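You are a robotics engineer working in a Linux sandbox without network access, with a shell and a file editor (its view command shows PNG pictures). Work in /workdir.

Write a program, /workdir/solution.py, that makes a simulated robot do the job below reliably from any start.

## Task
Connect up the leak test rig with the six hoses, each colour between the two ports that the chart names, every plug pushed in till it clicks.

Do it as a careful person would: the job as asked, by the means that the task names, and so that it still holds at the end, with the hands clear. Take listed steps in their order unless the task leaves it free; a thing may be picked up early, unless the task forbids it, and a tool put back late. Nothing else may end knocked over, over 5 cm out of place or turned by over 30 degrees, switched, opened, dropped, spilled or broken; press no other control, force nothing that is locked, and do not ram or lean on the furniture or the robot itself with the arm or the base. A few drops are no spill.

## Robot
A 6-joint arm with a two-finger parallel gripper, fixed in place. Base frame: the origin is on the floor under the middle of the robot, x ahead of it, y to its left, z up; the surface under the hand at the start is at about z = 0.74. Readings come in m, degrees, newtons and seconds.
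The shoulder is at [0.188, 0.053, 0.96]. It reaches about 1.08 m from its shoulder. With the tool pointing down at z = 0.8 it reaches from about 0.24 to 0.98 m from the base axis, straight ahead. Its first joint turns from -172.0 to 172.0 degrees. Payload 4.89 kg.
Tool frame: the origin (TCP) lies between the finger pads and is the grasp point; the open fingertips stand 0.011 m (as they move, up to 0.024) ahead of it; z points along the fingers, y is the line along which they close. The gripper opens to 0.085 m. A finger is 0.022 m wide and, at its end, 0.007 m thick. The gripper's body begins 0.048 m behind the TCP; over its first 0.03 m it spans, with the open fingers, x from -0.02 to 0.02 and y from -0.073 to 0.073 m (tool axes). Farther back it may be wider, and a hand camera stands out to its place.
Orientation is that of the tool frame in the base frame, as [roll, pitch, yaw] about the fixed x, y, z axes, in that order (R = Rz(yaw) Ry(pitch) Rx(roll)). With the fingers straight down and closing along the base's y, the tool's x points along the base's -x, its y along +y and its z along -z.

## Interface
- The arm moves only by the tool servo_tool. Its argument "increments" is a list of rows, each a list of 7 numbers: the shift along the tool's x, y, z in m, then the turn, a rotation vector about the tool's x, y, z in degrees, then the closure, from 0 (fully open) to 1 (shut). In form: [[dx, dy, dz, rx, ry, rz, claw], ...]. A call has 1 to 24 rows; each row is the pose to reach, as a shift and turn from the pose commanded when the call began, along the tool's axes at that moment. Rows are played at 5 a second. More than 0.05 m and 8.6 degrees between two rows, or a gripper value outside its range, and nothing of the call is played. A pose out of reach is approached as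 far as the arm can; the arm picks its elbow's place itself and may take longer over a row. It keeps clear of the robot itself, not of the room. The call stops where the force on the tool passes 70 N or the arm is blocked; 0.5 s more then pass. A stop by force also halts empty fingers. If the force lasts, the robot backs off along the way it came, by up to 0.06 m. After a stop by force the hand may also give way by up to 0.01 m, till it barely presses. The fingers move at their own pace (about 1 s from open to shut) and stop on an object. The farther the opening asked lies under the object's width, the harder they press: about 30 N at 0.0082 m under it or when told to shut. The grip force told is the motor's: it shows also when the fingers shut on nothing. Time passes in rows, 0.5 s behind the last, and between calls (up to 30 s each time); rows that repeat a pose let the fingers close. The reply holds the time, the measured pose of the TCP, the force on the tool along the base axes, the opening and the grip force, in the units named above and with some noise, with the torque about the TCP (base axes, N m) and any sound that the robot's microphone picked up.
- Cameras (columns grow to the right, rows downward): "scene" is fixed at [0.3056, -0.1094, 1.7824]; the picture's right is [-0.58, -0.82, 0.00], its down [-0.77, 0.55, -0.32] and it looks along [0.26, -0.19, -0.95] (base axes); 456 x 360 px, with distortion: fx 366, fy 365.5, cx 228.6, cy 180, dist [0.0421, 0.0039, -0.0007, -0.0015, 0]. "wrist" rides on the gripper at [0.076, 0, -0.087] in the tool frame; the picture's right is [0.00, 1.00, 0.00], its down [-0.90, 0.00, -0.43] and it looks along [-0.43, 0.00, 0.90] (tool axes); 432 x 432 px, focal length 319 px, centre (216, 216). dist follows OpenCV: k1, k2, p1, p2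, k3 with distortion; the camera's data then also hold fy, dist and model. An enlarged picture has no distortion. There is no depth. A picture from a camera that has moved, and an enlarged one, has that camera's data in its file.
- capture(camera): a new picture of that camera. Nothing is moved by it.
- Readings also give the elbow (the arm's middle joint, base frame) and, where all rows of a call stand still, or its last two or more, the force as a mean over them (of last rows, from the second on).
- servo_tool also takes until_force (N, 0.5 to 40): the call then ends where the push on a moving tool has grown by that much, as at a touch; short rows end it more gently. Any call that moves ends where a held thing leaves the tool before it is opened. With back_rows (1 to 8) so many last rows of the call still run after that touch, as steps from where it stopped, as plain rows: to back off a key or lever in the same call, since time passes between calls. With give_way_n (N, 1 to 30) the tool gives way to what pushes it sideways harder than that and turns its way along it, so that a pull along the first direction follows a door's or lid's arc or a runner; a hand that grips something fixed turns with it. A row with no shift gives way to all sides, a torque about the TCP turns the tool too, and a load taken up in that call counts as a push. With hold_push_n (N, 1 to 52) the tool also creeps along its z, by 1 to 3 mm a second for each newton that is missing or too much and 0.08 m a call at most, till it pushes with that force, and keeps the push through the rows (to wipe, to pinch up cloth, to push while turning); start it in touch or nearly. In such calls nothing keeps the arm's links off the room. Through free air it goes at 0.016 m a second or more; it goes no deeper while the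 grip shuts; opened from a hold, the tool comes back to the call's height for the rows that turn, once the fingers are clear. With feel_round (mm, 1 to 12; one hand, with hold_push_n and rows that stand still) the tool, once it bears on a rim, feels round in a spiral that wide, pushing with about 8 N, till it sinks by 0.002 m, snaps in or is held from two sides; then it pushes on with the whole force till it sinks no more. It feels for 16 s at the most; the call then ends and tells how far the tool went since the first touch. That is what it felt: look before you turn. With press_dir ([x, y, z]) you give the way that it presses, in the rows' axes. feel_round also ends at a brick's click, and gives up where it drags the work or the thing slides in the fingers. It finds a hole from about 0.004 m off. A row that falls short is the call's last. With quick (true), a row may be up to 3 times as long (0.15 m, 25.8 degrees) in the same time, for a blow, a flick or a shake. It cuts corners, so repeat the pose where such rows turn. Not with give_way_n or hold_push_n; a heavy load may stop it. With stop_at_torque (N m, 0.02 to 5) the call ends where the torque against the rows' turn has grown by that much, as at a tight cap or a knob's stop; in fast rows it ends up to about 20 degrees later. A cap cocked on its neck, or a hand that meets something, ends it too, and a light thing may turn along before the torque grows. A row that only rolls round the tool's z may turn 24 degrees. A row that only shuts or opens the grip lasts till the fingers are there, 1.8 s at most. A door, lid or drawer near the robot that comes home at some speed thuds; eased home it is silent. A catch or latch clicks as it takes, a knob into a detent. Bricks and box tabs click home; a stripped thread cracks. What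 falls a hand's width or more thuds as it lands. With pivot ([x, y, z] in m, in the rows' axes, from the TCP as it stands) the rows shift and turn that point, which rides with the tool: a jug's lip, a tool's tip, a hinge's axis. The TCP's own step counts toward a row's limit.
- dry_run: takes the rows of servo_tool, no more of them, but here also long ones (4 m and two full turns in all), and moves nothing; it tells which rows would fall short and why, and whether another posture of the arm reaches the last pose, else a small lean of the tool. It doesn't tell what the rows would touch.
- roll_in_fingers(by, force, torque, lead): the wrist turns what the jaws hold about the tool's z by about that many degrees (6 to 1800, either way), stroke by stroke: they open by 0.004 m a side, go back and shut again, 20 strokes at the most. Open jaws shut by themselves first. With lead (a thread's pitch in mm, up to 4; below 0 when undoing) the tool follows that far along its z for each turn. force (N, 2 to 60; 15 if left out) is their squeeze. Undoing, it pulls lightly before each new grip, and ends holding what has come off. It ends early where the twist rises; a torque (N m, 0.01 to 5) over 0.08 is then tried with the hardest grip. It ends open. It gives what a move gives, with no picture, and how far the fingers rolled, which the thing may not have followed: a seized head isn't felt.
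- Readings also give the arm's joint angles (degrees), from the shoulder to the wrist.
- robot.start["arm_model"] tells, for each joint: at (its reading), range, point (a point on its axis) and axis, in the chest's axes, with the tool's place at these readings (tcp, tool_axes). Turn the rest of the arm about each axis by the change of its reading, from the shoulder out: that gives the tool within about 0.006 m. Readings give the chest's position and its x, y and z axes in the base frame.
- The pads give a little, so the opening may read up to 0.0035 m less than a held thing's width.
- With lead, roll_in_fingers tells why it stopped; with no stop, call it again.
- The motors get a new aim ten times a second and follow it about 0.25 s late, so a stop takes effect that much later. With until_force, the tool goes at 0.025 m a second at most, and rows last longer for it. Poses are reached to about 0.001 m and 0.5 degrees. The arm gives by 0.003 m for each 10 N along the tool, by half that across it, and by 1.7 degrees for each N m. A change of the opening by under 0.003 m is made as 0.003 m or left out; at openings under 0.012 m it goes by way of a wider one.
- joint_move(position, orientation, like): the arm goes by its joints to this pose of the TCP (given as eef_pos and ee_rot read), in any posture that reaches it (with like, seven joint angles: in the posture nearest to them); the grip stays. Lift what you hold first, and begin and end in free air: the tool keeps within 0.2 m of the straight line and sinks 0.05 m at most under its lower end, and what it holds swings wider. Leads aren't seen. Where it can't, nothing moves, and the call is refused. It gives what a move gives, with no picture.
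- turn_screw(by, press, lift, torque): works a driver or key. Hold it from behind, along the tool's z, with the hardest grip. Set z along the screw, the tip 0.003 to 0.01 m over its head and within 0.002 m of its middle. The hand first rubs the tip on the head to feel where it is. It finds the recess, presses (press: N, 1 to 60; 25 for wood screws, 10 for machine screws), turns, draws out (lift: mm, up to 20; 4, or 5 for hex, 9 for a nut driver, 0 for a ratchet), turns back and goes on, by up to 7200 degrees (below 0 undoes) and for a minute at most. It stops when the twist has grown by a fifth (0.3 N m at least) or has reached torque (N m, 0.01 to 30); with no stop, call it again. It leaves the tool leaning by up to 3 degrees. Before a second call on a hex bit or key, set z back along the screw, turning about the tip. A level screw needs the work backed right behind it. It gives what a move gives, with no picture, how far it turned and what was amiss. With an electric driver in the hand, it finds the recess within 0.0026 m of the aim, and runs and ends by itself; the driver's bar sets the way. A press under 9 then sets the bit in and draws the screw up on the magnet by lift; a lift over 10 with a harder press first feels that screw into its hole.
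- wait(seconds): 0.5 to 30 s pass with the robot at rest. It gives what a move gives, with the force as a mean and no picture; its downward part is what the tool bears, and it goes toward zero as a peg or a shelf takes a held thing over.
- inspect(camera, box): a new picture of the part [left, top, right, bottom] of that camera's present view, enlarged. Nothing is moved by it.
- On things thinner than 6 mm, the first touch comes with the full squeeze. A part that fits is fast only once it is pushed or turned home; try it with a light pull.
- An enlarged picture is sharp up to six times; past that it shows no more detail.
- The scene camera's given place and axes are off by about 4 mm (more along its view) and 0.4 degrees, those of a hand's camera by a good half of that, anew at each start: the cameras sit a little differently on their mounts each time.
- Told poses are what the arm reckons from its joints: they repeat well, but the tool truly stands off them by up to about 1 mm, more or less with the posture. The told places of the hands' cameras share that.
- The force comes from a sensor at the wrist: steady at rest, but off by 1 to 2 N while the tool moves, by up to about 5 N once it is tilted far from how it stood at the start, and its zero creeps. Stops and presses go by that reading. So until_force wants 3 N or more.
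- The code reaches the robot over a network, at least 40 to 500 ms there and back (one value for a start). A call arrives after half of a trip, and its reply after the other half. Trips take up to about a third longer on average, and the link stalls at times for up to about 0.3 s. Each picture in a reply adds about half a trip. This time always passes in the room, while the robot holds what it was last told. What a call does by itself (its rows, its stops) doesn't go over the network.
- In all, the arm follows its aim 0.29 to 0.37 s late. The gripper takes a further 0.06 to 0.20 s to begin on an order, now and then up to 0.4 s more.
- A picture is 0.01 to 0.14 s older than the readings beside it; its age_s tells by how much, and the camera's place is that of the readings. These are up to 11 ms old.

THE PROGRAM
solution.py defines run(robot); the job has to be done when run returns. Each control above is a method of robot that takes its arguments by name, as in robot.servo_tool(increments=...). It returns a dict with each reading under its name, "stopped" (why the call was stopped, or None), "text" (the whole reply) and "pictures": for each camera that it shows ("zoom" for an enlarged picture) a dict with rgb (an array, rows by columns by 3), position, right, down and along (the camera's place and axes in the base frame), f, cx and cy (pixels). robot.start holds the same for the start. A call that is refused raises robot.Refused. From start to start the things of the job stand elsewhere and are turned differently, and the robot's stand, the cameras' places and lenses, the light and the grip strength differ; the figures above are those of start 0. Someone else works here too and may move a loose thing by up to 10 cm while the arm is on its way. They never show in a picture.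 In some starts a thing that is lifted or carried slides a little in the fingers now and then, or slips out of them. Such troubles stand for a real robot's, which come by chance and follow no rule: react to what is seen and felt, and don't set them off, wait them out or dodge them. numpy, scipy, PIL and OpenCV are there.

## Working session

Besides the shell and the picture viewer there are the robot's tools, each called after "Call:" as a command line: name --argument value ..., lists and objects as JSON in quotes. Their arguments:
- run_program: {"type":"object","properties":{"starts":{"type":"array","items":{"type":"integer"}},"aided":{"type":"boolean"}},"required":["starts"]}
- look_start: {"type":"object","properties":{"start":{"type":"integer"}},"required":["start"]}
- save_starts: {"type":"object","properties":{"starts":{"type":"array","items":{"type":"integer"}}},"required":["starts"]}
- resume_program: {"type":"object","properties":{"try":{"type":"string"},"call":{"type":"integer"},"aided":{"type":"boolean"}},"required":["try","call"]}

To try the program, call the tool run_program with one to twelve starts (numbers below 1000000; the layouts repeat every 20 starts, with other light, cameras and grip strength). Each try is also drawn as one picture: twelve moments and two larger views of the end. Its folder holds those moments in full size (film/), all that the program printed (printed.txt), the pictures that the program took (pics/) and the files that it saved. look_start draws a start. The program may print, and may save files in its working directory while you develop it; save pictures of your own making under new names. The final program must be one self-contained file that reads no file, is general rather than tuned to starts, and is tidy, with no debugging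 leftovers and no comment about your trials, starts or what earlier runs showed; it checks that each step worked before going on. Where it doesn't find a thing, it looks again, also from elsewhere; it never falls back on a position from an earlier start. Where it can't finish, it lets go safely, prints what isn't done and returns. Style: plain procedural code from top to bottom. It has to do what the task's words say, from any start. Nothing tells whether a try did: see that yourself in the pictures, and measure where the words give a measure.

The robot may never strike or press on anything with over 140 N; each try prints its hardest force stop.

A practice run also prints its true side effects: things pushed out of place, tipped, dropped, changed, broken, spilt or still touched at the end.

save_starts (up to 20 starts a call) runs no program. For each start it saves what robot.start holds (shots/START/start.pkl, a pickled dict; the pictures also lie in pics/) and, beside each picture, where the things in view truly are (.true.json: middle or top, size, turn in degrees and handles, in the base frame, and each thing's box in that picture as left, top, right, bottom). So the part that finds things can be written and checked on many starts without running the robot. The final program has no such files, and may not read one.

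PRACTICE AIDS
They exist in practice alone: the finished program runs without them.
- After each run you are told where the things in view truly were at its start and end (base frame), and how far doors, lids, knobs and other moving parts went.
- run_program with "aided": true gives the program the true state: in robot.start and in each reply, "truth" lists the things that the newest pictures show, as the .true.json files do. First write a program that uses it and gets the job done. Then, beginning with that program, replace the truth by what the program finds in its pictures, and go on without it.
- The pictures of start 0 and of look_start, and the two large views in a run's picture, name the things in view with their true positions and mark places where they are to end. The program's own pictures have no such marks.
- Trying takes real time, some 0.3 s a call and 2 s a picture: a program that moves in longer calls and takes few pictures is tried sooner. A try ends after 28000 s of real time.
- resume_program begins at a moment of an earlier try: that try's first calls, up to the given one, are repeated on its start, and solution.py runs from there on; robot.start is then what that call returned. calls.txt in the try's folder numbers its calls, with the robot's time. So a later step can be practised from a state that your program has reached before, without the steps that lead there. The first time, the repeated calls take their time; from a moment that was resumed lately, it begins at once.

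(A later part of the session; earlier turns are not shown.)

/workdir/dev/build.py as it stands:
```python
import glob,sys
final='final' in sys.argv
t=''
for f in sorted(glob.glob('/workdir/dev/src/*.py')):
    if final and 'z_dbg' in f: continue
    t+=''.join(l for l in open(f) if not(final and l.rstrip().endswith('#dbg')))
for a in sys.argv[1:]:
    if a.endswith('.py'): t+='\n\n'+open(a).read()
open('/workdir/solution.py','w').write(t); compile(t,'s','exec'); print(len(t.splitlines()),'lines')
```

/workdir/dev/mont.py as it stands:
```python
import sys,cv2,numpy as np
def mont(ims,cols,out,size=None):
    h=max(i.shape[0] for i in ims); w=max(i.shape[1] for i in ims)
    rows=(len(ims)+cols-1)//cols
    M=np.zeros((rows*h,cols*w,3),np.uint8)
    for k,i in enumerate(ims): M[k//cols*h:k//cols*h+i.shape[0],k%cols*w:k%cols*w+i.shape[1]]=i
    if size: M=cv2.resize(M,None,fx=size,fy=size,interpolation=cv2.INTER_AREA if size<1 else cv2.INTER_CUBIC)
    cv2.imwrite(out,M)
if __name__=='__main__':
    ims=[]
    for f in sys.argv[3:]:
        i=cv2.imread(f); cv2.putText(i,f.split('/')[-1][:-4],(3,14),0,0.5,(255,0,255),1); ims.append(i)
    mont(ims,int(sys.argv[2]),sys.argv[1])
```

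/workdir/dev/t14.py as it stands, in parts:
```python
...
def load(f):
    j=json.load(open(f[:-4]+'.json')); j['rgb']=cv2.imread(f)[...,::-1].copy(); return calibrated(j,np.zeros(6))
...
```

View /workdir/pics/a.png

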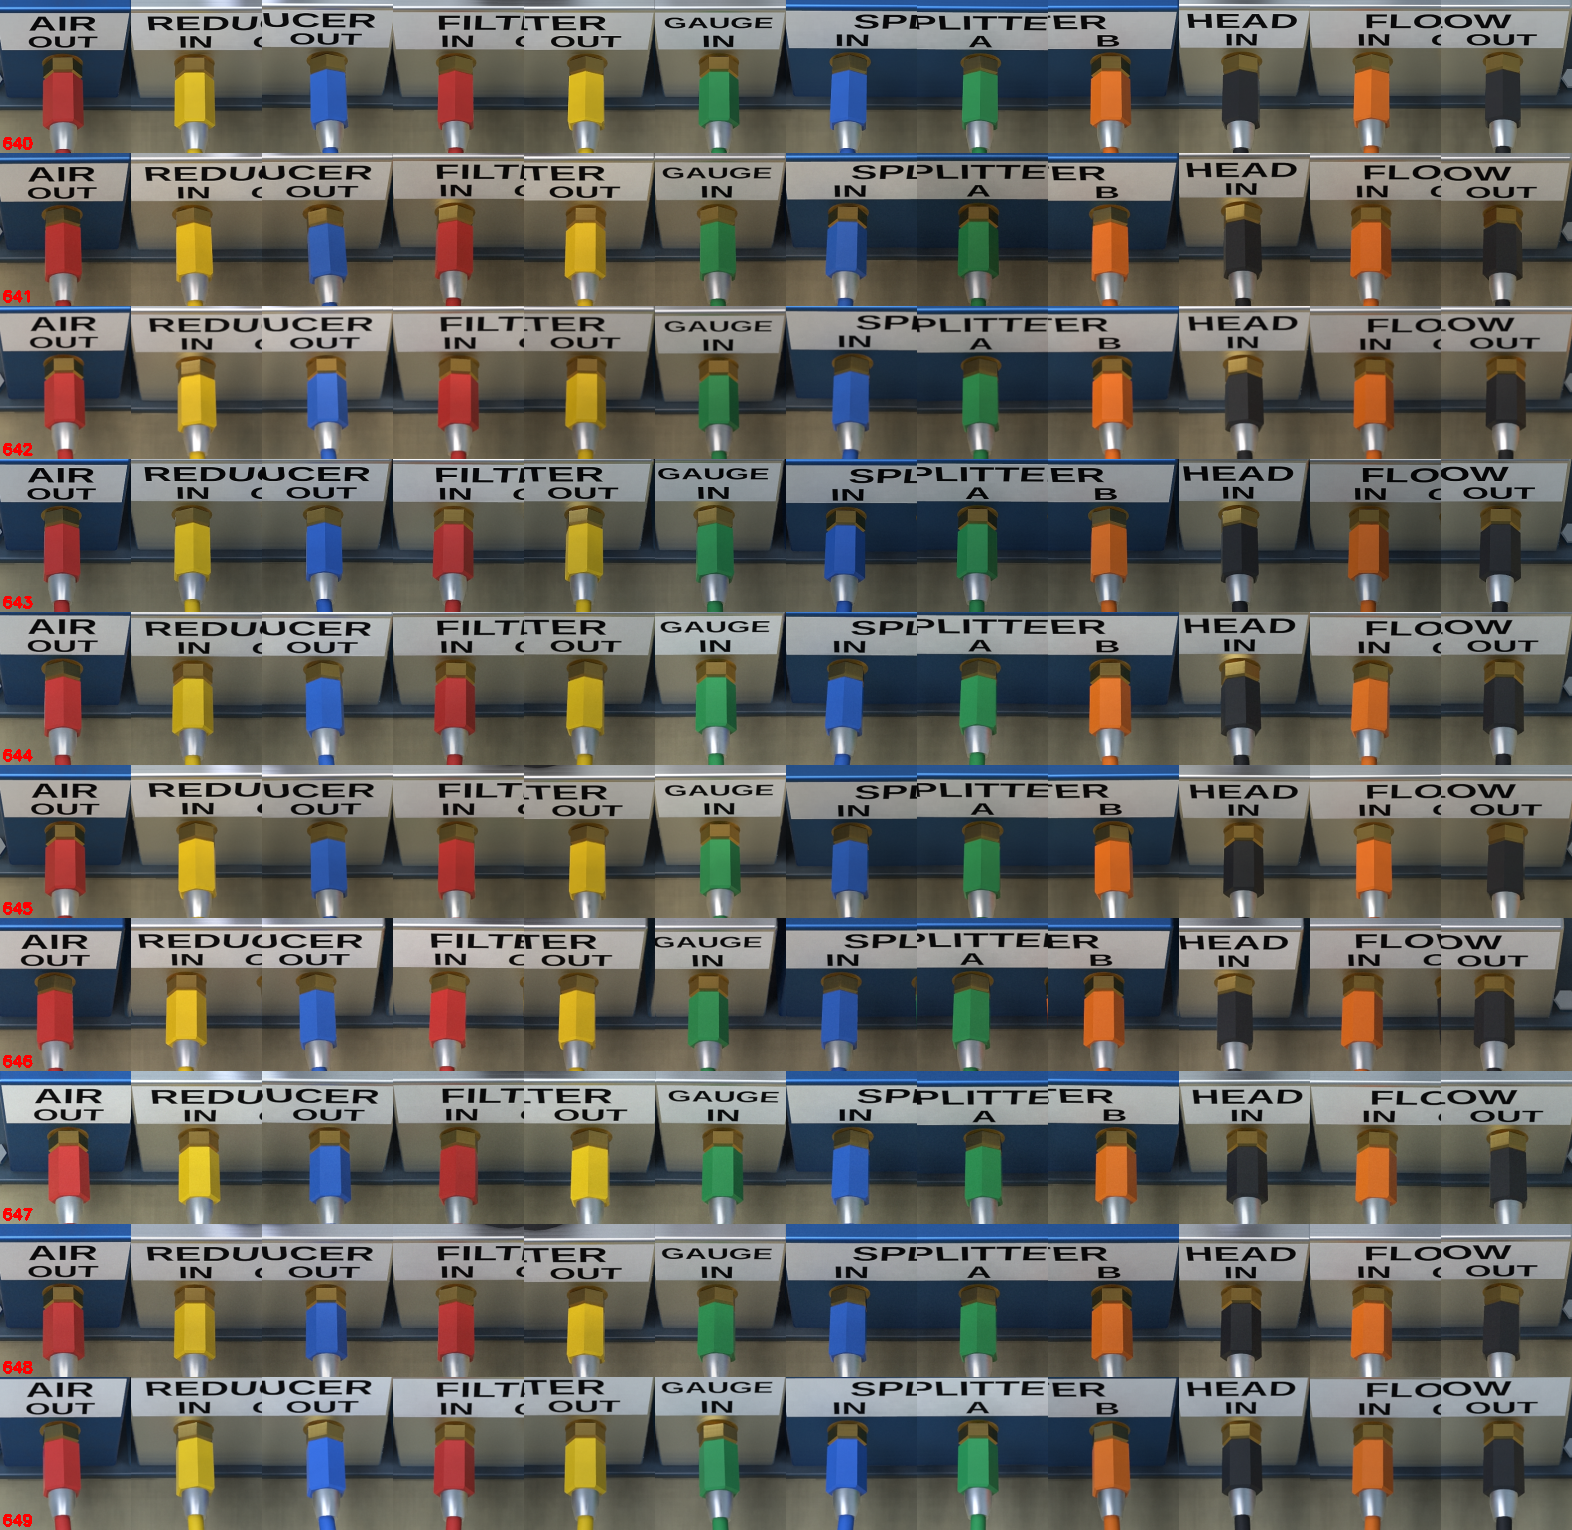

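Call:
run_program --starts '[650,651,652,653,654,655,656,657,658,659]'

```text
start 650: the program ran to its end; ended at 1701 s after 975 calls; force stops 0; side effects: none; picture: runs/032_start650/film.png
truly, at the start (base frame, m): red hose middle [0.631, 0.022, 0.744]; red hose plug middle [0.714, 0.095, 0.747], turned -65.0 degrees; red hose plug middle [0.741, 0.037, 0.747], turned -65.0 degrees; yellow hose middle [0.645, -0.196, 0.744]; yellow hose plug middle [0.74, -0.14, 0.747], turned -76.0 degrees; yellow hose plug middle [0.755, -0.202, 0.747], turned -76.0 degrees; blue hose middle [0.659, 0.197, 0.744]; blue hose plug middle [0.751, 0.258, 0.747], turned -73.0 degrees; blue hose plug middle [0.769, 0.197, 0.747], turned -73.0 degrees; green hose middle [0.63, -0.101, 0.744]; green hose plug middle [0.709, -0.024, 0.747], turned -63.0 degrees; green hose plug middle [0.738, -0.081, 0.747], turned -63.0 degrees; orange hose middle [0.644, -0.467, 0.744]; orange hose plug middle [0.732, -0.401, 0.747], turned -71.0 degrees; orange hose plug middle [0.754, -0.462, 0.747], turned -71.0 degrees; black hose middle [0.585, -0.307, 0.744]
truly, at the end (base frame, m): red hose middle [0.708, 0.092, 0.765]; red hose plug middle [0.807, 0.169, 0.78], turned -89.0 degrees; red hose plug middle [0.807, 0.015, 0.78], turned -90.0 degrees; yellow hose middle [0.706, 0.045, 0.766]; yellow hose plug middle [0.807, 0.111, 0.78], turned -90.0 degrees; yellow hose plug middle [0.807, -0.023, 0.78], turned -90.0 degrees; blue hose middle [0.716, -0.033, 0.769]; blue hose plug middle [0.807, 0.072, 0.78], turned -88.0 degrees; blue hose plug middle [0.807, -0.139, 0.78], turned -91.0 degrees; green hose middle [0.704, -0.128, 0.767]; green hose plug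 middle [0.807, -0.081, 0.78], turned -90.0 degrees; green hose plug middle [0.807, -0.177, 0.78], turned -91.0 degrees; orange hose middle [0.705, -0.272, 0.766]; orange hose plug middle [0.807, -0.215, 0.78], turned -90.0 degrees; orange hose plug middle [0.807, -0.331, 0.78], turned -90.0 degrees; black hose middle [0.704, -0.321, 0.768]
All six hoses are connected as the chart says.

start 651: the program ran to its end; ended at 1664 s after 915 calls; force stops 0; side effects: none; picture: runs/032_start651/film.png
truly, at the start (base frame, m): red hose middle [0.655, 0.022, 0.744]; red hose plug middle [0.764, 0.005, 0.747], turned -115.0 degrees; red hose plug middle [0.737, -0.053, 0.747], turned -115.0 degrees; yellow hose middle [0.668, -0.247, 0.746]; yellow hose plug middle [0.774, -0.235, 0.747], turned -101.0 degrees; yellow hose plug middle [0.773, -0.285, 0.748], turned -94.0 degrees; blue hose middle [0.714, 0.153, 0.744]; blue hose plug middle [0.824, 0.159, 0.747], turned -104.0 degrees; blue hose plug middle [0.809, 0.097, 0.747], turned -104.0 degrees; green hose middle [0.674, -0.141, 0.744]; green hose plug middle [0.78, -0.122, 0.747], turned -99.0 degrees; green hose plug middle [0.777, -0.185, 0.747], turned -98.0 degrees; orange hose middle [0.593, -0.475, 0.744]; orange hose plug middle [0.699, -0.443, 0.747], turned -90.0 degrees; orange hose plug middle [0.699, -0.507, 0.747], turned -90.0 degrees; black hose middle [0.716, -0.273, 0.744]
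truly, at the end (base frame, m): red hose middle [0.758, -0.008, 0.766]; red hose plug middle [0.857, 0.069, 0.78], turned -90.0 degrees; red hose plug middle [0.858, -0.085, 0.78], turned -90.0 degrees; yellow hose middle [0.756, -0.054, 0.767]; yellow hose plug middle [0.857, 0.011, 0.78], turned -90.0 degrees; yellow hose plug middle [0.857, -0.123, 0.78], turned -90.0 degrees; blue hose middle [0.766, -0.132, 0.769]; blue hose plug middle [0.857, -0.028, 0.78], turned -87.0 degrees; blue hose plug middle [0.858, -0.238, 0.78], turned -91.0 degrees; green hose middle [0.754, -0.228, 0.767]; green hose plug middle [0.858, -0.181, 0.78], turned -90.0 degrees; green hose plug middle [0.858, -0.277, 0.78], turned -90.0 degrees; orange hose middle [0.755, -0.372, 0.766]; orange hose plug middle [0.858, -0.315, 0.78], turned -90.0 degrees; orange hose plug middle [0.858, -0.431, 0.78], turned -90.0 degrees; black hose middle [0.754, -0.419, 0.768]
All six hoses are connected as the chart says.

start 652: the program ran to its end; ended at 1990 s after 1072 calls; force stops 0; side effects: none; picture: runs/032_start652/film.png
truly, at the start (base frame, m): red hose middle [0.45, 0.474, 0.744]; red hose plug middle [0.534, 0.55, 0.747], turned -71.0 degrees; red hose plug middle [0.555, 0.49, 0.747], turned -71.0 degrees; yellow hose middle [0.647, 0.313, 0.744]; yellow hose plug middle [0.722, 0.395, 0.747], turned -61.0 degrees; yellow hose plug middle [0.753, 0.339, 0.747], turned -61.0 degrees; blue hose middle [0.348, 0.492, 0.744]; blue hose plug middle [0.422, 0.573, 0.747], turned -59.0 degrees; blue hose plug middle [0.455, 0.518, 0.747], turned -59.0 degrees; green hose middle [0.504, 0.354, 0.744]; green hose plug middle [0.599, 0.41, 0.747], turned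 -76.0 degrees; green hose plug middle [0.614, 0.348, 0.747], turned -76.0 degrees; orange hose middle [0.768, 0.134, 0.744]; orange hose plug middle [0.861, 0.185, 0.747], turned -79.0 degrees; orange hose plug middle [0.88, 0.13, 0.747], turned -77.0 degrees; black hose middle [0.647, 0.277, 0.748]
truly, at the end (base frame, m): red hose middle [0.512, 0.49, 0.765]; red hose plug middle [0.522, 0.62, 0.78], turned -44.0 degrees; red hose plug middle [0.631, 0.511, 0.78], turned -46.0 degrees; yellow hose middle [0.54, 0.459, 0.766]; yellow hose plug middle [0.563, 0.579, 0.78], turned -45.0 degrees; yellow hose plug middle [0.658, 0.484, 0.78], turned -45.0 degrees; blue hose middle [0.599, 0.413, 0.769]; blue hose plug middle [0.59, 0.552, 0.78], turned -44.0 degrees; blue hose plug middle [0.739, 0.402, 0.78], turned -47.0 degrees; green hose middle [0.658, 0.337, 0.768]; green hose plug middle [0.699, 0.443, 0.78], turned -45.0 degrees; green hose plug middle [0.766, 0.375, 0.78], turned -47.0 degrees; orange hose middle [0.761, 0.236, 0.767]; orange hose plug middle [0.794, 0.348, 0.78], turned -45.0 degrees; orange hose plug middle [0.876, 0.266, 0.78], turned -46.0 degrees; black hose middle [0.794, 0.2, 0.774]
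All six hoses are connected as the chart says.

start 653: the program ran to its end; ended at 1824 s after 906 calls; force stops 0; side effects: none; picture: runs/032_start653/film.png
truly, at the start (base frame, m): red hose middle [0.14, 0.797, 0.752]; red hose plug middle [0.228, 0.863, 0.747], turned -73.0 degrees; red hose plug middle [0.247, 0.802, 0.747], turned -73.0 degrees; yellow hose middle [0.361, 0.587, 0.744]; yellow hose plug middle [0.387, 0.696, 0.747], turned -28.0 degrees; yellow hose plug middle [0.436, 0.663, 0.747], turned -28.0 degrees; blue hose middle [0.075, 0.709, 0.744]; blue hose plug middle [0.107, 0.814, 0.747], turned -34.0 degrees; blue hose plug middle [0.16, 0.779, 0.747], turned -34.0 degrees; green hose middle [0.223, 0.646, 0.744]; green hose plug middle [0.269, 0.747, 0.747], turned -42.0 degrees; green hose plug middle [0.317, 0.704, 0.747], turned -42.0 degrees; orange hose middle [0.596, 0.411, 0.744]; orange hose plug middle [0.58, 0.52, 0.747], turned -9.0 degrees; orange hose plug middle [0.643, 0.51, 0.747], turned -9.0 degrees; black hose middle [0.443, 0.507, 0.744]
truly, at the end (base frame, m): red hose middle [0.19, 0.81, 0.776]; red hose plug middle [0.204, 0.938, 0.78], turned -44.0 degrees; red hose plug middle [0.313, 0.829, 0.78], turned -46.0 degrees; yellow hose middle [0.221, 0.777, 0.767]; yellow hose plug middle [0.245, 0.897, 0.78], turned -44.0 degrees; yellow hose plug middle [0.34, 0.802, 0.78], turned -46.0 degrees; blue hose middle [0.282, 0.73, 0.769]; blue hose plug middle [0.272, 0.87, 0.78], turned -44.0 degrees; blue hose plug middle [0.421, 0.72, 0.78], turned -46.0 degrees; green hose middle [0.342, 0.654, 0.765]; green hose plug middle [0.381, 0.761, 0.78], turned -45.0 degrees; green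 hose plug middle [0.449, 0.693, 0.78], turned -45.0 degrees; orange hose middle [0.445, 0.552, 0.767]; orange hose plug middle [0.476, 0.666, 0.78], turned -43.0 degrees; orange hose plug middle [0.557, 0.584, 0.78], turned -45.0 degrees; black hose middle [0.478, 0.518, 0.764]
All six hoses are connected as the chart says.

start 654: the program ran to its end; ended at 2018 s after 1041 calls; force stops 1, the hardest at 70 N; side effects: none; picture: runs/032_start654/film.png
truly, at the start (base frame, m): red hose middle [0.693, -0.117, 0.744]; red hose plug middle [0.766, -0.036, 0.747], turned -59.0 degrees; red hose plug middle [0.795, -0.081, 0.747], turned -54.0 degrees; yellow hose middle [0.666, -0.296, 0.744]; yellow hose plug middle [0.77, -0.254, 0.747], turned -84.0 degrees; yellow hose plug middle [0.774, -0.322, 0.747], turned -86.0 degrees; blue hose middle [0.729, 0.029, 0.744]; blue hose plug middle [0.831, 0.07, 0.747], turned -85.0 degrees; blue hose plug middle [0.836, 0.006, 0.747], turned -85.0 degrees; green hose middle [0.714, -0.261, 0.749]; green hose plug middle [0.816, -0.313, 0.747], turned 80.0 degrees; green hose plug middle [0.823, -0.227, 0.747], turned 90.0 degrees; orange hose middle [0.625, -0.529, 0.744]; orange hose plug middle [0.735, -0.525, 0.747], turned -105.0 degrees; orange hose plug middle [0.719, -0.586, 0.747], turned -105.0 degrees; black hose middle [0.627, -0.428, 0.744]
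truly, at the end (base frame, m): red hose middle [0.758, -0.057, 0.764]; red hose plug middle [0.857, 0.019, 0.78], turned -89.0 degrees; red hose plug middle [0.857, -0.134, 0.78], turned -90.0 degrees; yellow hose middle [0.756, -0.104, 0.766]; yellow hose plug middle [0.857, -0.039, 0.78], turned -90.0 degrees; yellow hose plug middle [0.857, -0.173, 0.78], turned -90.0 degrees; blue hose middle [0.766, -0.182, 0.769]; blue hose plug middle [0.857, -0.077, 0.78], turned -89.0 degrees; blue hose plug middle [0.858, -0.288, 0.78], turned -91.0 degrees; green hose middle [0.754, -0.279, 0.774]; green hose plug middle [0.858, -0.327, 0.78], turned 90.0 degrees; green hose plug middle [0.858, -0.231, 0.78], turned 90.0 degrees; orange hose middle [0.755, -0.421, 0.764]; orange hose plug middle [0.858, -0.365, 0.78], turned -90.0 degrees; orange hose plug middle [0.858, -0.481, 0.78], turned -90.0 degrees; black hose middle [0.754, -0.47, 0.767]
A hose slipped out of the fingers.
All six hoses are connected as the chart says.

start 655: the program ran to its end; ended at 2285 s after 1176 calls; force stops 0; side effects: none; picture: runs/032_start655/film.png
truly, at the start (base frame, m): red hose middle [0.564, -0.059, 0.744]; red hose plug middle [0.671, -0.07, 0.747], turned -112.0 degrees; red hose plug middle [0.658, -0.114, 0.747], turned -104.0 degrees; yellow hose middle [0.582, -0.371, 0.747]; yellow hose plug middle [0.666, -0.299, 0.747], turned -66.0 degrees; yellow hose plug middle [0.692, -0.359, 0.748], turned -67.0 degrees; blue hose middle [0.49, 0.116, 0.746]; blue hose plug middle [0.591, 0.098, 0.749], turned 90.0 degrees; blue hose plug middle [0.576, 0.068, 0.747], turned 50.0 degrees; green hose middle [0.495, -0.203, 0.744]; green hose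 plug middle [0.601, -0.175, 0.747], turned -92.0 degrees; green hose plug middle [0.599, -0.239, 0.747], turned -92.0 degrees; orange hose middle [0.556, -0.557, 0.744]; orange hose plug middle [0.666, -0.547, 0.747], turned -102.0 degrees; orange hose plug middle [0.653, -0.61, 0.747], turned -102.0 degrees; black hose middle [0.538, -0.39, 0.746]
truly, at the end (base frame, m): red hose middle [0.608, -0.057, 0.765]; red hose plug middle [0.707, 0.019, 0.78], turned -89.0 degrees; red hose plug middle [0.707, -0.135, 0.78], turned -90.0 degrees; yellow hose middle [0.606, -0.105, 0.766]; yellow hose plug middle [0.707, -0.039, 0.78], turned -90.0 degrees; yellow hose plug middle [0.707, -0.173, 0.78], turned -91.0 degrees; blue hose middle [0.616, -0.184, 0.772]; blue hose plug middle [0.707, -0.289, 0.78], turned 89.0 degrees; blue hose plug middle [0.707, -0.077, 0.78], turned 91.0 degrees; green hose middle [0.603, -0.277, 0.77]; green hose plug middle [0.707, -0.231, 0.78], turned -90.0 degrees; green hose plug middle [0.707, -0.327, 0.78], turned -91.0 degrees; orange hose middle [0.605, -0.423, 0.767]; orange hose plug middle [0.707, -0.365, 0.78], turned -90.0 degrees; orange hose plug middle [0.707, -0.481, 0.78], turned -90.0 degrees; black hose middle [0.604, -0.469, 0.768]
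All six hoses are connected as the chart says.

start 656: the program ran to its end; ended at 1963 s after 994 calls; force stops 0; side effects: none; picture: runs/032_start656/film.png
truly, at the start (base frame, m): red hose middle [0.665, -0.014, 0.744]; red hose plug middle [0.747, 0.06, 0.747], turned -65.0 degrees; red hose plug middle [0.775, 0.002, 0.747], turned -65.0 degrees; yellow hose middle [0.665, -0.225, 0.744]; yellow hose plug middle [0.772, -0.196, 0.747], turned -92.0 degrees; yellow hose plug middle [0.77, -0.26, 0.747], turned -92.0 degrees; blue hose middle [0.574, 0.173, 0.744]; blue hose plug middle [0.684, 0.164, 0.747], turned -112.0 degrees; blue hose plug middle [0.661, 0.104, 0.747], turned -112.0 degrees; green hose middle [0.68, -0.113, 0.744]; green hose plug middle [0.776, -0.059, 0.747], turned -78.0 degrees; green hose plug middle [0.789, -0.122, 0.747], turned -78.0 degrees; orange hose middle [0.672, -0.436, 0.744]; orange hose plug middle [0.782, -0.451, 0.747], turned -114.0 degrees; orange hose plug middle [0.755, -0.509, 0.747], turned -114.0 degrees; black hose middle [0.627, -0.342, 0.744]
truly, at the end (base frame, m): red hose middle [0.708, 0.043, 0.765]; red hose plug middle [0.807, 0.119, 0.78], turned -89.0 degrees; red hose plug middle [0.807, -0.035, 0.78], turned -91.0 degrees; yellow hose middle [0.706, -0.004, 0.765]; yellow hose plug middle [0.807, 0.061, 0.78], turned -90.0 degrees; yellow hose plug middle [0.807, -0.073, 0.78], turned -90.0 degrees; blue hose middle [0.716, -0.082, 0.769]; blue hose plug middle [0.807, 0.023, 0.78], turned -89.0 degrees; blue hose plug middle [0.807, -0.189, 0.78], turned -91.0 degrees; green hose middle [0.704, -0.177, 0.768]; green hose plug middle [0.807, -0.131,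 0.78], turned -90.0 degrees; green hose plug middle [0.807, -0.227, 0.78], turned -92.0 degrees; orange hose middle [0.706, -0.322, 0.763]; orange hose plug middle [0.807, -0.265, 0.78], turned -90.0 degrees; orange hose plug middle [0.807, -0.381, 0.78], turned -90.0 degrees; black hose middle [0.704, -0.37, 0.766]
A hose slipped out of the fingers.
All six hoses are connected as the chart says.

start 657: the program ran to its end; ended at 2063 s after 1077 calls; force stops 0; side effects: none; picture: runs/032_start657/film.png
truly, at the start (base frame, m): red hose middle [0.62, -0.055, 0.744]; red hose plug middle [0.719, 0.0, 0.747], turned -76.0 degrees; red hose plug middle [0.729, -0.063, 0.747], turned -77.0 degrees; yellow hose middle [0.586, -0.297, 0.745]; yellow hose plug middle [0.694, -0.268, 0.747], turned -105.0 degrees; yellow hose plug middle [0.678, -0.33, 0.747], turned -105.0 degrees; blue hose middle [0.621, 0.044, 0.744]; blue hose plug middle [0.702, 0.116, 0.747], turned -67.0 degrees; blue hose plug middle [0.732, 0.059, 0.747], turned -66.0 degrees; green hose middle [0.627, -0.191, 0.744]; green hose plug middle [0.717, -0.128, 0.747], turned -72.0 degrees; green hose plug middle [0.737, -0.189, 0.747], turned -72.0 degrees; orange hose middle [0.523, -0.466, 0.744]; orange hose plug middle [0.63, -0.438, 0.747], turned -92.0 degrees; orange hose plug middle [0.627, -0.502, 0.747], turned -92.0 degrees; black hose middle [0.497, -0.317, 0.746]
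truly, at the end (base frame, m): red hose middle [0.658, -0.055, 0.764]; red hose plug middle [0.757, 0.019, 0.78], turned -89.0 degrees; red hose plug middle [0.757, -0.134, 0.78], turned -93.0 degrees; yellow hose middle [0.661, -0.122, 0.767]; yellow hose plug middle [0.757, -0.039, 0.78], turned -89.0 degrees; yellow hose plug middle [0.757, -0.173, 0.78], turned -91.0 degrees; blue hose middle [0.665, -0.182, 0.77]; blue hose plug middle [0.757, -0.078, 0.78], turned -88.0 degrees; blue hose plug middle [0.757, -0.288, 0.78], turned -92.0 degrees; green hose middle [0.654, -0.277, 0.768]; green hose plug middle [0.757, -0.231, 0.78], turned -90.0 degrees; green hose plug middle [0.757, -0.327, 0.78], turned -91.0 degrees; orange hose middle [0.655, -0.423, 0.765]; orange hose plug middle [0.757, -0.365, 0.78], turned -90.0 degrees; orange hose plug middle [0.757, -0.481, 0.78], turned -90.0 degrees; black hose middle [0.654, -0.47, 0.767]
All six hoses are connected as the chart says.

start 658: the program ran to its end; ended at 1678 s after 958 calls; force stops 0; side effects: none; picture: runs/032_start658/film.png
truly, at the start (base frame, m): red hose middle [0.664, 0.132, 0.744]; red hose plug middle [0.775, 0.127, 0.747], turned -109.0 degrees; red hose plug middle [0.753, 0.067, 0.747], turned -109.0 degrees; yellow hose middle [0.611, -0.161, 0.746]; yellow hose plug middle [0.704, -0.102, 0.747], turned -75.0 degrees; yellow hose plug middle [0.721, -0.164, 0.747], turned -74.0 degrees; blue hose middle [0.574, 0.237, 0.745]; blue hose plug middle [0.677, 0.2, 0.747], turned -127.0 degrees; blue hose plug middle [0.636, 0.144, 0.748], turned -129.0 degrees; green hose middle [0.678, -0.022, 0.744]; green hose plug middle [0.78, 0.019, 0.747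], turned -85.0 degrees; green hose plug middle [0.786, -0.045, 0.747], turned -85.0 degrees; orange hose middle [0.627, -0.413, 0.744]; orange hose plug middle [0.73, -0.374, 0.747], turned -86.0 degrees; orange hose plug middle [0.734, -0.438, 0.747], turned -86.0 degrees; black hose middle [0.584, -0.213, 0.746]
truly, at the end (base frame, m): red hose middle [0.708, 0.093, 0.765]; red hose plug middle [0.807, 0.169, 0.78], turned -90.0 degrees; red hose plug middle [0.807, 0.016, 0.78], turned -90.0 degrees; yellow hose middle [0.706, 0.046, 0.766]; yellow hose plug middle [0.807, 0.111, 0.78], turned -90.0 degrees; yellow hose plug middle [0.807, -0.022, 0.78], turned -91.0 degrees; blue hose middle [0.716, -0.032, 0.769]; blue hose plug middle [0.807, 0.073, 0.78], turned -89.0 degrees; blue hose plug middle [0.808, -0.138, 0.78], turned -91.0 degrees; green hose middle [0.704, -0.128, 0.768]; green hose plug middle [0.808, -0.081, 0.78], turned -90.0 degrees; green hose plug middle [0.807, -0.177, 0.78], turned -91.0 degrees; orange hose middle [0.705, -0.271, 0.764]; orange hose plug middle [0.808, -0.215, 0.78], turned -90.0 degrees; orange hose plug middle [0.808, -0.33, 0.78], turned -91.0 degrees; black hose middle [0.704, -0.32, 0.766]
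All six hoses are connected as the chart says.

start 659: the program ran to its end; ended at 1774 s after 1027 calls; force stops 1, the hardest at 140 N; side effects: none; picture: runs/032_start659/film.png
truly, at the start (base frame, m): red hose middle [0.635, -0.013, 0.744]; red hose plug middle [0.742, -0.041, 0.747], turned -122.0 degrees; red hose plug middle [0.708, -0.096, 0.747], turned -122.0 degrees; yellow hose middle [0.613, -0.368, 0.744]; yellow hose plug middle [0.718, -0.334, 0.747], turned -89.0 degrees; yellow hose plug middle [0.719, -0.398, 0.747], turned -89.0 degrees; blue hose middle [0.509, -0.125, 0.744]; blue hose plug middle [0.597, -0.06, 0.747], turned -70.0 degrees; blue hose plug middle [0.619, -0.12, 0.747], turned -70.0 degrees; green hose middle [0.566, -0.277, 0.744]; green hose plug middle [0.654, -0.211, 0.747], turned -70.0 degrees; green hose plug middle [0.676, -0.271, 0.747], turned -70.0 degrees; orange hose middle [0.579, -0.625, 0.744]; orange hose plug middle [0.683, -0.588, 0.747], turned -87.0 degrees; orange hose plug middle [0.686, -0.652, 0.747], turned -87.0 degrees; black hose middle [0.63, -0.5, 0.744]
truly, at the end (base frame, m): red hose middle [0.658, -0.108, 0.765]; red hose plug middle [0.757, -0.031, 0.78], turned -89.0 degrees; red hose plug middle [0.758, -0.185, 0.78], turned -90.0 degrees; yellow hose middle [0.656, -0.154, 0.767]; yellow hose plug middle [0.758, -0.089, 0.78], turned -90.0 degrees; yellow hose plug middle [0.757, -0.222, 0.78], turned -91.0 degrees; blue hose middle [0.666, -0.232, 0.77]; blue hose plug middle [0.757, -0.127, 0.78], turned -89.0 degrees; blue hose plug middle [0.758, -0.338, 0.78], turned -91.0 degrees; green hose middle [0.654, -0.328, 0.768]; green hose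 plug middle [0.758, -0.281, 0.78], turned -90.0 degrees; green hose plug middle [0.757, -0.377, 0.78], turned -91.0 degrees; orange hose middle [0.656, -0.47, 0.764]; orange hose plug middle [0.758, -0.415, 0.78], turned -90.0 degrees; orange hose plug middle [0.758, -0.531, 0.78], turned -90.0 degrees; black hose middle [0.654, -0.52, 0.766]
A hose slipped out of the fingers.
All six hoses are connected as the chart says.
```

```bash
cd /workdir/runs; ls 032_start659; head -c 900 032_start659/calls.txt; echo; for d in 032_start654 032_start659; do echo == $d; grep -n -iE "70 N|passed|force stop|blocked|backed" $d/calls.txt | cut -c1-400 | head; done
```

```text
calls.txt
film
film.png
pics
printed.txt
solution.py
1 0.1 s capture
2 1.9 s servo_tool
3 2.0 s inspect
4 4.0 s servo_tool
5 4.1 s inspect
6 4.2 s inspect
7 4.3 s capture
8 7.3 s servo_tool
9 7.3 s inspect
10 7.4 s inspect
11 7.6 s capture
12 9.2 s servo_tool
13 9.3 s inspect
14 9.4 s inspect
15 9.5 s capture
16 12.0 s servo_tool
17 12.1 s inspect
18 12.2 s inspect
19 12.3 s capture
20 16.2 s servo_tool
21 16.3 s inspect
22 16.4 s inspect
23 16.5 s capture
24 20.0 s servo_tool
25 20.1 s inspect
26 20.2 s inspect
27 22.6 s servo_tool
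28 22.6 s inspect
29 22.8 s inspect
30 25.2 s servo_tool
31 25.2 s inspect
32 25.3 s inspect
33 27.7 s servo_tool
34 27.8 s inspect
35 27.9 s inspect
36 30.5 s servo_tool
37 30.6 s inspect
38 30.7 s inspect
39 33.1 s servo_tool
40 33.2 s inspect
41 33.3 s inspect
42 35.7 s servo_tool
43 35.8 s inspect
44 35.9 s inspect
45 38.3 s servo_tool
46 38.3 s inspect
47 38.5 s inspect
48 44.4 s servo_tool
49 44.5 s inspe
== 032_start654
== 032_start659
```

```bash
cd /workdir/dev; cat > t17.py <<'E'
import sys,glob,json,re,numpy as np
d='/workdir/runs/'+sys.argv[1]; o=np.array(eval(sys.argv[2]))
calls={int(l.split()[0]):l.split() for l in open(d+'/calls.txt') if l[0].isdigit()}
out=[];prev=0
for f in sorted(glob.glob(d+'/pics/*_wrist.json')+glob.glob(d+'/pics/*_zoom.json'),key=lambda f:int(re.search(r'(\d+)_\w+.json',f)[1])):
    n=int(re.search(r'(\d+)_\w+.json',f)[1]); j=json.load(open(f)); p=j['position']
    if n<int(sys.argv[3]): continue
    out.append('%s%d%s(%.2f,%.2f,%.2f)'%('\n' if 'wrist' in f and prev!='w' else '',n,'w' if 'wrist' in f else 'z',o[1]-p[1],o[0]-p[0],p[2])); prev='w' if 'wrist' in f else 'z'
print(' '.join(out))
E
python3 t17.py 032_start659 "[0.77,-0.031]" 75 | cut -c1-330; python3 build.py
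```

```text
75z(0.17,0.23,0.95) 77z(0.25,0.23,0.95) 79z(0.35,0.23,0.95) 82z(0.44,0.23,0.95) 84z(0.52,0.23,0.95) 
86w(0.61,0.23,1.14) 89w(0.37,0.22,1.14) 91w(0.13,0.23,1.14) 93w(-0.11,0.23,1.14) 96w(-0.12,0.42,1.14) 98w(0.13,0.41,1.14) 101w(0.37,0.42,1.14) 103w(0.62,0.42,1.14) 106z(0.01,0.24,1.01) 108z(0.17,0.24,1.00) 111z(0.12,0.26,0.91) 
132w(-0.09,0.23,1.14) 134w(0.15,0.23,1.14) 137w(0.39,0.23,1.14) 139w(0.62,0.23,1.14) 141w(0.64,0.42,1.14) 144w(0.39,0.42,1.14) 146w(0.15,0.42,1.14) 148w(-0.10,0.42,1.14) 151z(-0.07,0.12,1.00) 153z(0.09,0.12,1.00) 156z(-0.05,0.13,0.91) 171z(-0.00,0.16,0.87) 180z(-0.00,0.15,0.87) 
211w(-0.07,0.23,1.14) 214w(0.17,0.22,1.14) 216w(0.41,0.23,1.14) 218w(0.62,0.23,1.14) 221z(0.06,0.21,1.00) 223z(0.22,0.21,1.00) 226z(0.04,0.18,0.91) 236z(0.15,0.16,0.87) 246z(0.15,0.16,0.87) 
273w(-0.11,0.23,1.14) 275w(0.13,0.23,1.14) 277w(0.37,0.23,1.14) 279w(0.61,0.22,1.14) 281w(0.62,0.42,1.13) 283w(0.37,0.42,1.14) 286w(0.12,0.42,1.14) 288w(-0.12,0.42,1.13) 291z(0.10,0.20,1.00) 293z(0.26,0.20,1.00) 296z(0.22,0.23,0.91) 
312w(-0.09,0.23,1.14) 314w(0.15,0.23,1.14) 317w(0.39,0.23,1.14) 319w(0.62,0.23,1.14) 321w(0.64,0.42,1.14) 323w(0.39,0.42,1.14) 325w(0.15,0.42,1.14) 327w(-0.10,0.42,1.14) 330z(0.22,0.14,1.00) 332z(0.38,0.14,1.00) 335z(0.30,0.17,0.91) 348z(0.06,0.16,0.87) 357z(0.06,0.16,0.87) 
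384w(-0.07,0.23,1.14) 386w(0.17,0.23,1.14) 388w(0.41,0.23,1.14) 390w(0.62,0.23,1.14) 392z(0.12,0.20,1.00) 394z(0.28,0.20,1.00) 397z(0.10,0.18,0.91) 
408w(-0.11,0.23,1.14) 410w(0.13,0.23,1.14) 412w(0.37,0.23,1.14) 414w(0.61,0.23,1.14) 417z(0.11,0.18,1.00) 419z(0.27,0.18,1.00) 422z(0.11,0.17,0.91) 431z(0.19,0.16,0.87) 441z(0.19,0.16,0.87) 
467w(-0.09,0.23,1.14) 469w(0.15,0.23,1.14) 471w(0.39,0.23,1.14) 473w(0.62,0.23,1.14) 475w(0.64,0.42,1.14) 477w(0.39,0.42,1.14) 479w(0.15,0.42,1.14) 481w(-0.10,0.42,1.14) 484z(-0.32,0.13,1.00) 486z(-0.16,0.12,1.00) 489z(-0.21,0.15,0.91) 503z(0.09,0.16,0.87) 512z(0.09,0.15,0.87) 
539w(-0.07,0.23,1.14) 541w(0.17,0.22,1.14) 543w(0.41,0.23,1.14) 545w(0.62,0.23,1.13) 547z(0.16,0.20,1.00) 549z(0.32,0.20,1.00) 552z(0.14,0.18,0.91) 562z(0.31,0.16,0.87) 571z(0.31,0.15,0.87) 
596w(0.61,0.22,1.14) 598w(0.37,0.23,1.14) 600w(0.13,0.23,1.14) 602w(-0.11,0.23,1.14) 604w(-0.12,0.42,1.14) 606w(0.13,0.42,1.14) 608w(0.37,0.42,1.14) 610w(0.62,0.41,1.14) 612z(0.33,0.14,1.00) 614z(0.49,0.14,1.00) 617z(0.44,0.16,0.91) 
634w(-0.09,0.23,1.14) 636w(0.15,0.23,1.14) 638w(0.39,0.23,1.14) 640w(0.62,0.23,1.14) 643w(0.64,0.42,1.14) 645w(0.39,0.42,1.14) 647w(0.15,0.42,1.14) 649w(-0.10,0.42,1.14) 651z(-0.18,0.27,1.00) 653z(-0.02,0.27,1.00) 656z(-0.11,0.30,0.91) 670z(0.25,0.16,0.87) 679z(0.25,0.15,0.87) 
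707w(-0.07,0.23,1.14) 710w(0.17,0.23,1.14) 712w(0.41,0.23,1.14) 714w(0.62,0.23,1.13) 716z(0.31,0.20,1.00) 718z(0.47,0.20,1.00) 721z(0.30,0.18,0.91) 730z(0.34,0.15,0.87) 739z(0.35,0.15,0.87) 
766w(0.61,0.23,1.13) 768w(0.37,0.22,1.14) 770w(0.13,0.23,1.14) 772w(-0.11,0.23,1.14) 774w(-0.12,0.42,1.14) 776w(0.13,0.42,1.14) 778w(0.37,0.42,1.14) 780w(0.62,0.42,1.14) 782z(0.48,0.18,1.00) 784z(0.64,0.18,1.00) 787z(0.56,0.20,0.91) 800z(0.38,0.16,0.87) 807z(0.38,0.15,0.87) 
832w(0.62,0.23,1.13) 834w(0.39,0.23,1.14) 836w(0.15,0.23,1.14) 838w(-0.09,0.23,1.14) 840z(0.44,0.21,1.00) 842z(0.60,0.21,1.00) 845z(0.42,0.18,0.91) 854z(0.50,0.15,0.87) 860z(0.50,0.09,0.91) 867z(0.50,0.13,1.02) 869z(0.58,0.14,0.99) 872z(0.41,0.14,0.99) 
874w(0.62,0.22,1.12) 876w(0.41,0.23,1.14) 878w(0.17,0.23,1.14) 880w(-0.07,0.23,1.14) 882z(0.43,0.12,1.00) 884z(0.59,0.12,1.00) 887z(0.46,0.14,0.91) 896z(0.50,0.15,0.87) 905z(0.50,0.15,0.87) 
932w(0.61,0.23,1.14) 934w(0.37,0.22,1.14) 936w(0.13,0.23,1.14) 938w(-0.11,0.23,1.14) 940w(-0.12,0.42,1.14) 942w(0.13,0.42,1.14) 944w(0.37,0.42,1.14) 946w(0.62,0.42,1.14) 949z(-0.33,0.11,1.00) 951z(-0.17,0.11,1.00) 954z(-0.26,0.13,0.92) 968z(0.44,0.15,0.87) 978z(0.44,0.15,0.87) 
1005w(0.62,0.23,1.13) 1007w(0.39,0.22,1.14) 1009w(0.15,0.23,1.14) 1011w(-0.09,0.23,1.14) 1013z(0.50,0.20,1.00) 1015z(0.66,0.20,1.00) 1019z(0.49,0.17,0.91) 1028z(0.54,0.15,0.87) 1037z(0.54,0.15,0.87) 1065z(-0.00,0.12,1.02) 1067z(0.06,0.13,1.02) 1069z(0.10,0.13,1.02) 1071z(0.15,0.13,1.02) 1073z(0.19,0.13,1.02) 1075z(0.25,0.13,1.02
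1376 lines
```

Call:
run_program --starts '[659,654]'

```text
start 659: the program ran to its end; ended at 1761 s after 1067 calls; force stops 0; side effects: none; picture: runs/033_start659/film.png
truly, at the start (base frame, m): red hose middle [0.635, -0.013, 0.744]; red hose plug middle [0.742, -0.041, 0.747], turned -122.0 degrees; red hose plug middle [0.708, -0.096, 0.747], turned -122.0 degrees; yellow hose middle [0.613, -0.368, 0.744]; yellow hose plug middle [0.718, -0.334, 0.747], turned -89.0 degrees; yellow hose plug middle [0.719, -0.398, 0.747], turned -89.0 degrees; blue hose middle [0.509, -0.125, 0.744]; blue hose plug middle [0.597, -0.06, 0.747], turned -70.0 degrees; blue hose plug middle [0.619, -0.12, 0.747], turned -70.0 degrees; green hose middle [0.566, -0.277, 0.744]; green hose plug middle [0.654, -0.211, 0.747], turned -70.0 degrees; green hose plug middle [0.676, -0.271, 0.747], turned -70.0 degrees; orange hose middle [0.579, -0.625, 0.744]; orange hose plug middle [0.683, -0.588, 0.747], turned -87.0 degrees; orange hose plug middle [0.686, -0.652, 0.747], turned -87.0 degrees; black hose middle [0.63, -0.5, 0.744]
truly, at the end (base frame, m): red hose middle [0.658, -0.108, 0.764]; red hose plug middle [0.757, -0.031, 0.78], turned -90.0 degrees; red hose plug middle [0.757, -0.184, 0.78], turned -91.0 degrees; yellow hose middle [0.656, -0.155, 0.766]; yellow hose plug middle [0.757, -0.089, 0.78], turned -89.0 degrees; yellow hose plug middle [0.758, -0.222, 0.78], turned -90.0 degrees; blue hose middle [0.665, -0.233, 0.771]; blue hose plug middle [0.757, -0.127, 0.78], turned -89.0 degrees; blue hose plug middle [0.758, -0.339, 0.78], turned -91.0 degrees; green hose middle [0.654, -0.327, 0.769]; green hose plug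 middle [0.758, -0.281, 0.78], turned -90.0 degrees; green hose plug middle [0.758, -0.377, 0.78], turned -90.0 degrees; orange hose middle [0.655, -0.471, 0.765]; orange hose plug middle [0.758, -0.415, 0.78], turned -90.0 degrees; orange hose plug middle [0.757, -0.53, 0.779], turned -91.0 degrees; black hose middle [0.654, -0.52, 0.767]
A hose slipped out of the fingers.
All six hoses are connected as the chart says.
16 pccpccccpccccccc

start 654: the program ran to its end; ended at 1816 s after 968 calls; force stops 0; side effects: none; picture: runs/033_start654/film.png
truly, at the start (base frame, m): red hose middle [0.693, -0.117, 0.744]; red hose plug middle [0.766, -0.036, 0.747], turned -59.0 degrees; red hose plug middle [0.795, -0.081, 0.747], turned -54.0 degrees; yellow hose middle [0.666, -0.296, 0.744]; yellow hose plug middle [0.77, -0.254, 0.747], turned -84.0 degrees; yellow hose plug middle [0.774, -0.322, 0.747], turned -86.0 degrees; blue hose middle [0.729, 0.029, 0.744]; blue hose plug middle [0.831, 0.07, 0.747], turned -85.0 degrees; blue hose plug middle [0.836, 0.006, 0.747], turned -85.0 degrees; green hose middle [0.714, -0.261, 0.749]; green hose plug middle [0.816, -0.313, 0.747], turned 80.0 degrees; green hose plug middle [0.823, -0.227, 0.747], turned 90.0 degrees; orange hose middle [0.625, -0.529, 0.744]; orange hose plug middle [0.735, -0.525, 0.747], turned -105.0 degrees; orange hose plug middle [0.719, -0.586, 0.747], turned -105.0 degrees; black hose middle [0.627, -0.428, 0.744]
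truly, at the end (base frame, m): red hose middle [0.758, -0.057, 0.766]; red hose plug middle [0.857, 0.019, 0.78], turned -89.0 degrees; red hose plug middle [0.857, -0.134, 0.78], turned -90.0 degrees; yellow hose middle [0.756, -0.104, 0.767]; yellow hose plug middle [0.857, -0.039, 0.78], turned -90.0 degrees; yellow hose plug middle [0.858, -0.173, 0.78], turned -90.0 degrees; blue hose middle [0.766, -0.182, 0.77]; blue hose plug middle [0.857, -0.077, 0.78], turned -89.0 degrees; blue hose plug middle [0.858, -0.288, 0.78], turned -90.0 degrees; green hose middle [0.754, -0.279, 0.773]; green hose plug middle [0.858, -0.327, 0.78], turned 90.0 degrees; green hose plug middle [0.858, -0.231, 0.78], turned 90.0 degrees; orange hose middle [0.755, -0.421, 0.765]; orange hose plug middle [0.858, -0.365, 0.78], turned -90.0 degrees; orange hose plug middle [0.858, -0.48, 0.78], turned -90.0 degrees; black hose middle [0.754, -0.47, 0.768]
All six hoses are connected as the chart says.
15 pccpccccpcccccc
```

```bash
cd /workdir/dev; sed -n '843,873p' ../runs/032_start659/calls.txt | tr '\n' ';'; python3 - <<'E'
import cv2,json,numpy as np
from mont import mont
ims=[]
for n in (840,842,845,854,860,867,882,887):
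    f='/workdir/runs/032_start659/pics/%d_zoom'%n; j=json.load(open(f+'.json')); print(n,np.round(j['position'],3),np.round(j['along'],2))
    i=cv2.imread(f+'.png')[::-1,::-1].copy(); cv2.putText(i,str(n),(3,420),0,0.7,(0,0,255),2); ims.append(i)
mont(ims,4,'/workdir/pics/a.png')
E
python3 t17.py 032_start654 "[0.87,0.019]" 75 | cut -c1-330 | sed -E 's/[0-9]+w\([^)]*1\.1[34]\) //g'
```

```text
843 1486.0 s servo_tool;844 1487.2 s servo_tool;845 1489.0 s servo_tool;846 1489.0 s inspect;847 1491.1 s servo_tool;848 1492.5 s servo_tool;849 1493.8 s servo_tool;850 1495.2 s servo_tool;851 1496.5 s servo_tool;852 1497.9 s servo_tool;853 1499.2 s servo_tool;854 1500.6 s servo_tool;855 1501.9 s servo_tool;856 1503.3 s servo_tool;857 1504.6 s servo_tool;858 1506.0 s servo_tool;859 1507.3 s servo_tool;860 1508.9 s servo_tool;861 1510.2 s servo_tool;862 1511.6 s servo_tool;863 1513.3 s servo_tool;864 1514.7 s servo_tool;865 1516.0 s servo_tool;866 1517.6 s servo_tool;867 1519.0 s servo_tool;868 1520.3 s servo_tool;869 1521.8 s servo_tool;870 1523.8 s servo_tool;871 1525.8 s servo_tool;872 1525.8 s capture;873 1528.2 s servo_tool;840 [ 0.561 -0.47   1.004] [ 0.58  0.   -0.82]
842 [ 0.56  -0.629  1.003] [ 0.58 -0.   -0.81]
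845 [ 0.59  -0.451  0.912] [ 0.31 -0.57 -0.76]
854 [ 0.615 -0.53   0.865] [ 0.66  0.   -0.75]
860 [ 0.682 -0.533  0.912] [ 0.23 -0.02 -0.97]
867 [ 0.644 -0.53   1.017] [ 0.58 -0.   -0.82]
882 [ 0.651 -0.463  1.004] [ 0.58  0.01 -0.82]
887 [ 0.633 -0.489  0.911] [ 0.59 -0.31 -0.74]
76z(0.08,0.23,0.95) 78z(0.17,0.23,0.95) 80z(0.25,0.23,0.95) 83z(0.34,0.23,0.95) 85z(0.44,0.23,0.95) 87z(0.52,0.23,0.95) 
90w(0.60,0.23,1.12) 110z(-0.07,0.12,1.00) 112z(0.09,0.13,1.00) 115z(0.02,0.15,0.91) 
154z(-0.02,0.19,1.00) 156z(0.14,0.19,1.00) 159z(0.12,0.21,0.91) 173z(0.00,0.16,0.87) 182z(-0.00,0.16,0.87) 
219z(0.06,0.21,1.00) 221z(0.22,0.21,1.00) 224z(0.05,0.18,0.91) 234z(0.15,0.16,0.87) 243z(0.15,0.15,0.87) 
288z(0.25,0.15,1.01) 290z(0.41,0.14,1.00) 293z(0.31,0.17,0.91) 
306w(0.59,0.23,1.12) 323z(0.17,0.16,1.01) 325z(0.34,0.16,1.00) 328z(0.24,0.18,0.91) 
355z(0.15,0.16,1.00) 357z(0.31,0.16,1.00) 360z(0.23,0.20,0.91) 
394z(0.20,0.19,1.00) 396z(0.36,0.19,1.00) 399z(0.29,0.22,0.91) 412z(0.06,0.16,0.87) 422z(0.06,0.15,0.87) 
457z(0.12,0.21,1.00) 459z(0.28,0.21,1.00) 462z(0.10,0.18,0.91) 471z(0.19,0.16,0.87) 480z(0.19,0.16,0.87) 
524z(-0.32,0.21,1.00) 526z(-0.16,0.21,1.00) 529z(-0.21,0.23,0.91) 543z(0.10,0.16,0.87) 552z(0.10,0.15,0.87) 
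585z(0.16,0.21,1.00) 587z(0.32,0.21,1.00) 590z(0.14,0.18,0.91) 600z(0.31,0.16,0.87) 609z(0.31,0.15,0.87) 
636w(0.58,0.22,1.12) 652z(0.31,0.24,1.00) 655z(0.47,0.24,1.00) 658z(0.42,0.26,0.91) 
691z(-0.18,0.28,1.00) 693z(-0.01,0.28,1.00) 696z(-0.11,0.31,0.91) 710z(0.25,0.16,0.87) 719z(0.25,0.16,0.87) 
753z(0.31,0.22,1.00) 755z(0.47,0.21,1.00) 758z(0.30,0.18,0.91) 
768w(0.58,0.23,1.12) 776z(0.32,0.18,1.00) 778z(0.47,0.18,1.00) 781z(0.31,0.17,0.91) 791z(0.35,0.16,0.87) 800z(0.35,0.15,0.88) 
825w(0.58,0.21,1.11) 842z(0.46,0.22,1.00) 844z(0.62,0.22,1.00) 847z(0.51,0.25,0.91) 859z(0.38,0.16,0.87) 868z(0.38,0.16,0.87) 
894w(0.58,0.22,1.12) 902z(0.44,0.20,1.00) 904z(0.60,0.20,1.00) 907z(0.43,0.18,0.91) 916z(0.50,0.16,0.87) 925z(0.50,0.16,0.87) 
951w(0.59,0.21,1.09) 968z(-0.33,0.19,1.00) 970z(-0.16,0.19,1.00) 973z(-0.26,0.22,0.92) 987z(0.44,0.16,0.87) 996z(0.44,0.15,0.87) 
1022w(0.58,0.21,1.10) 1030z(0.51,0.21,1.01) 1032z(0.65,0.21,1.00) 1036z(0.49,0.18,0.91) 1045z(0.54,0.16,0.87) 1054z(0.54,0.15,0.87) 1080z(-0.00,0.13,1.01) 1082z(0.06,0.13,1.02) 1084z(0.10,0.13,1.02) 1086z(0.15,0.13,1.02) 1088z(0.19,0.13,1.02) 1090z(0.25,0.13,1.02
```

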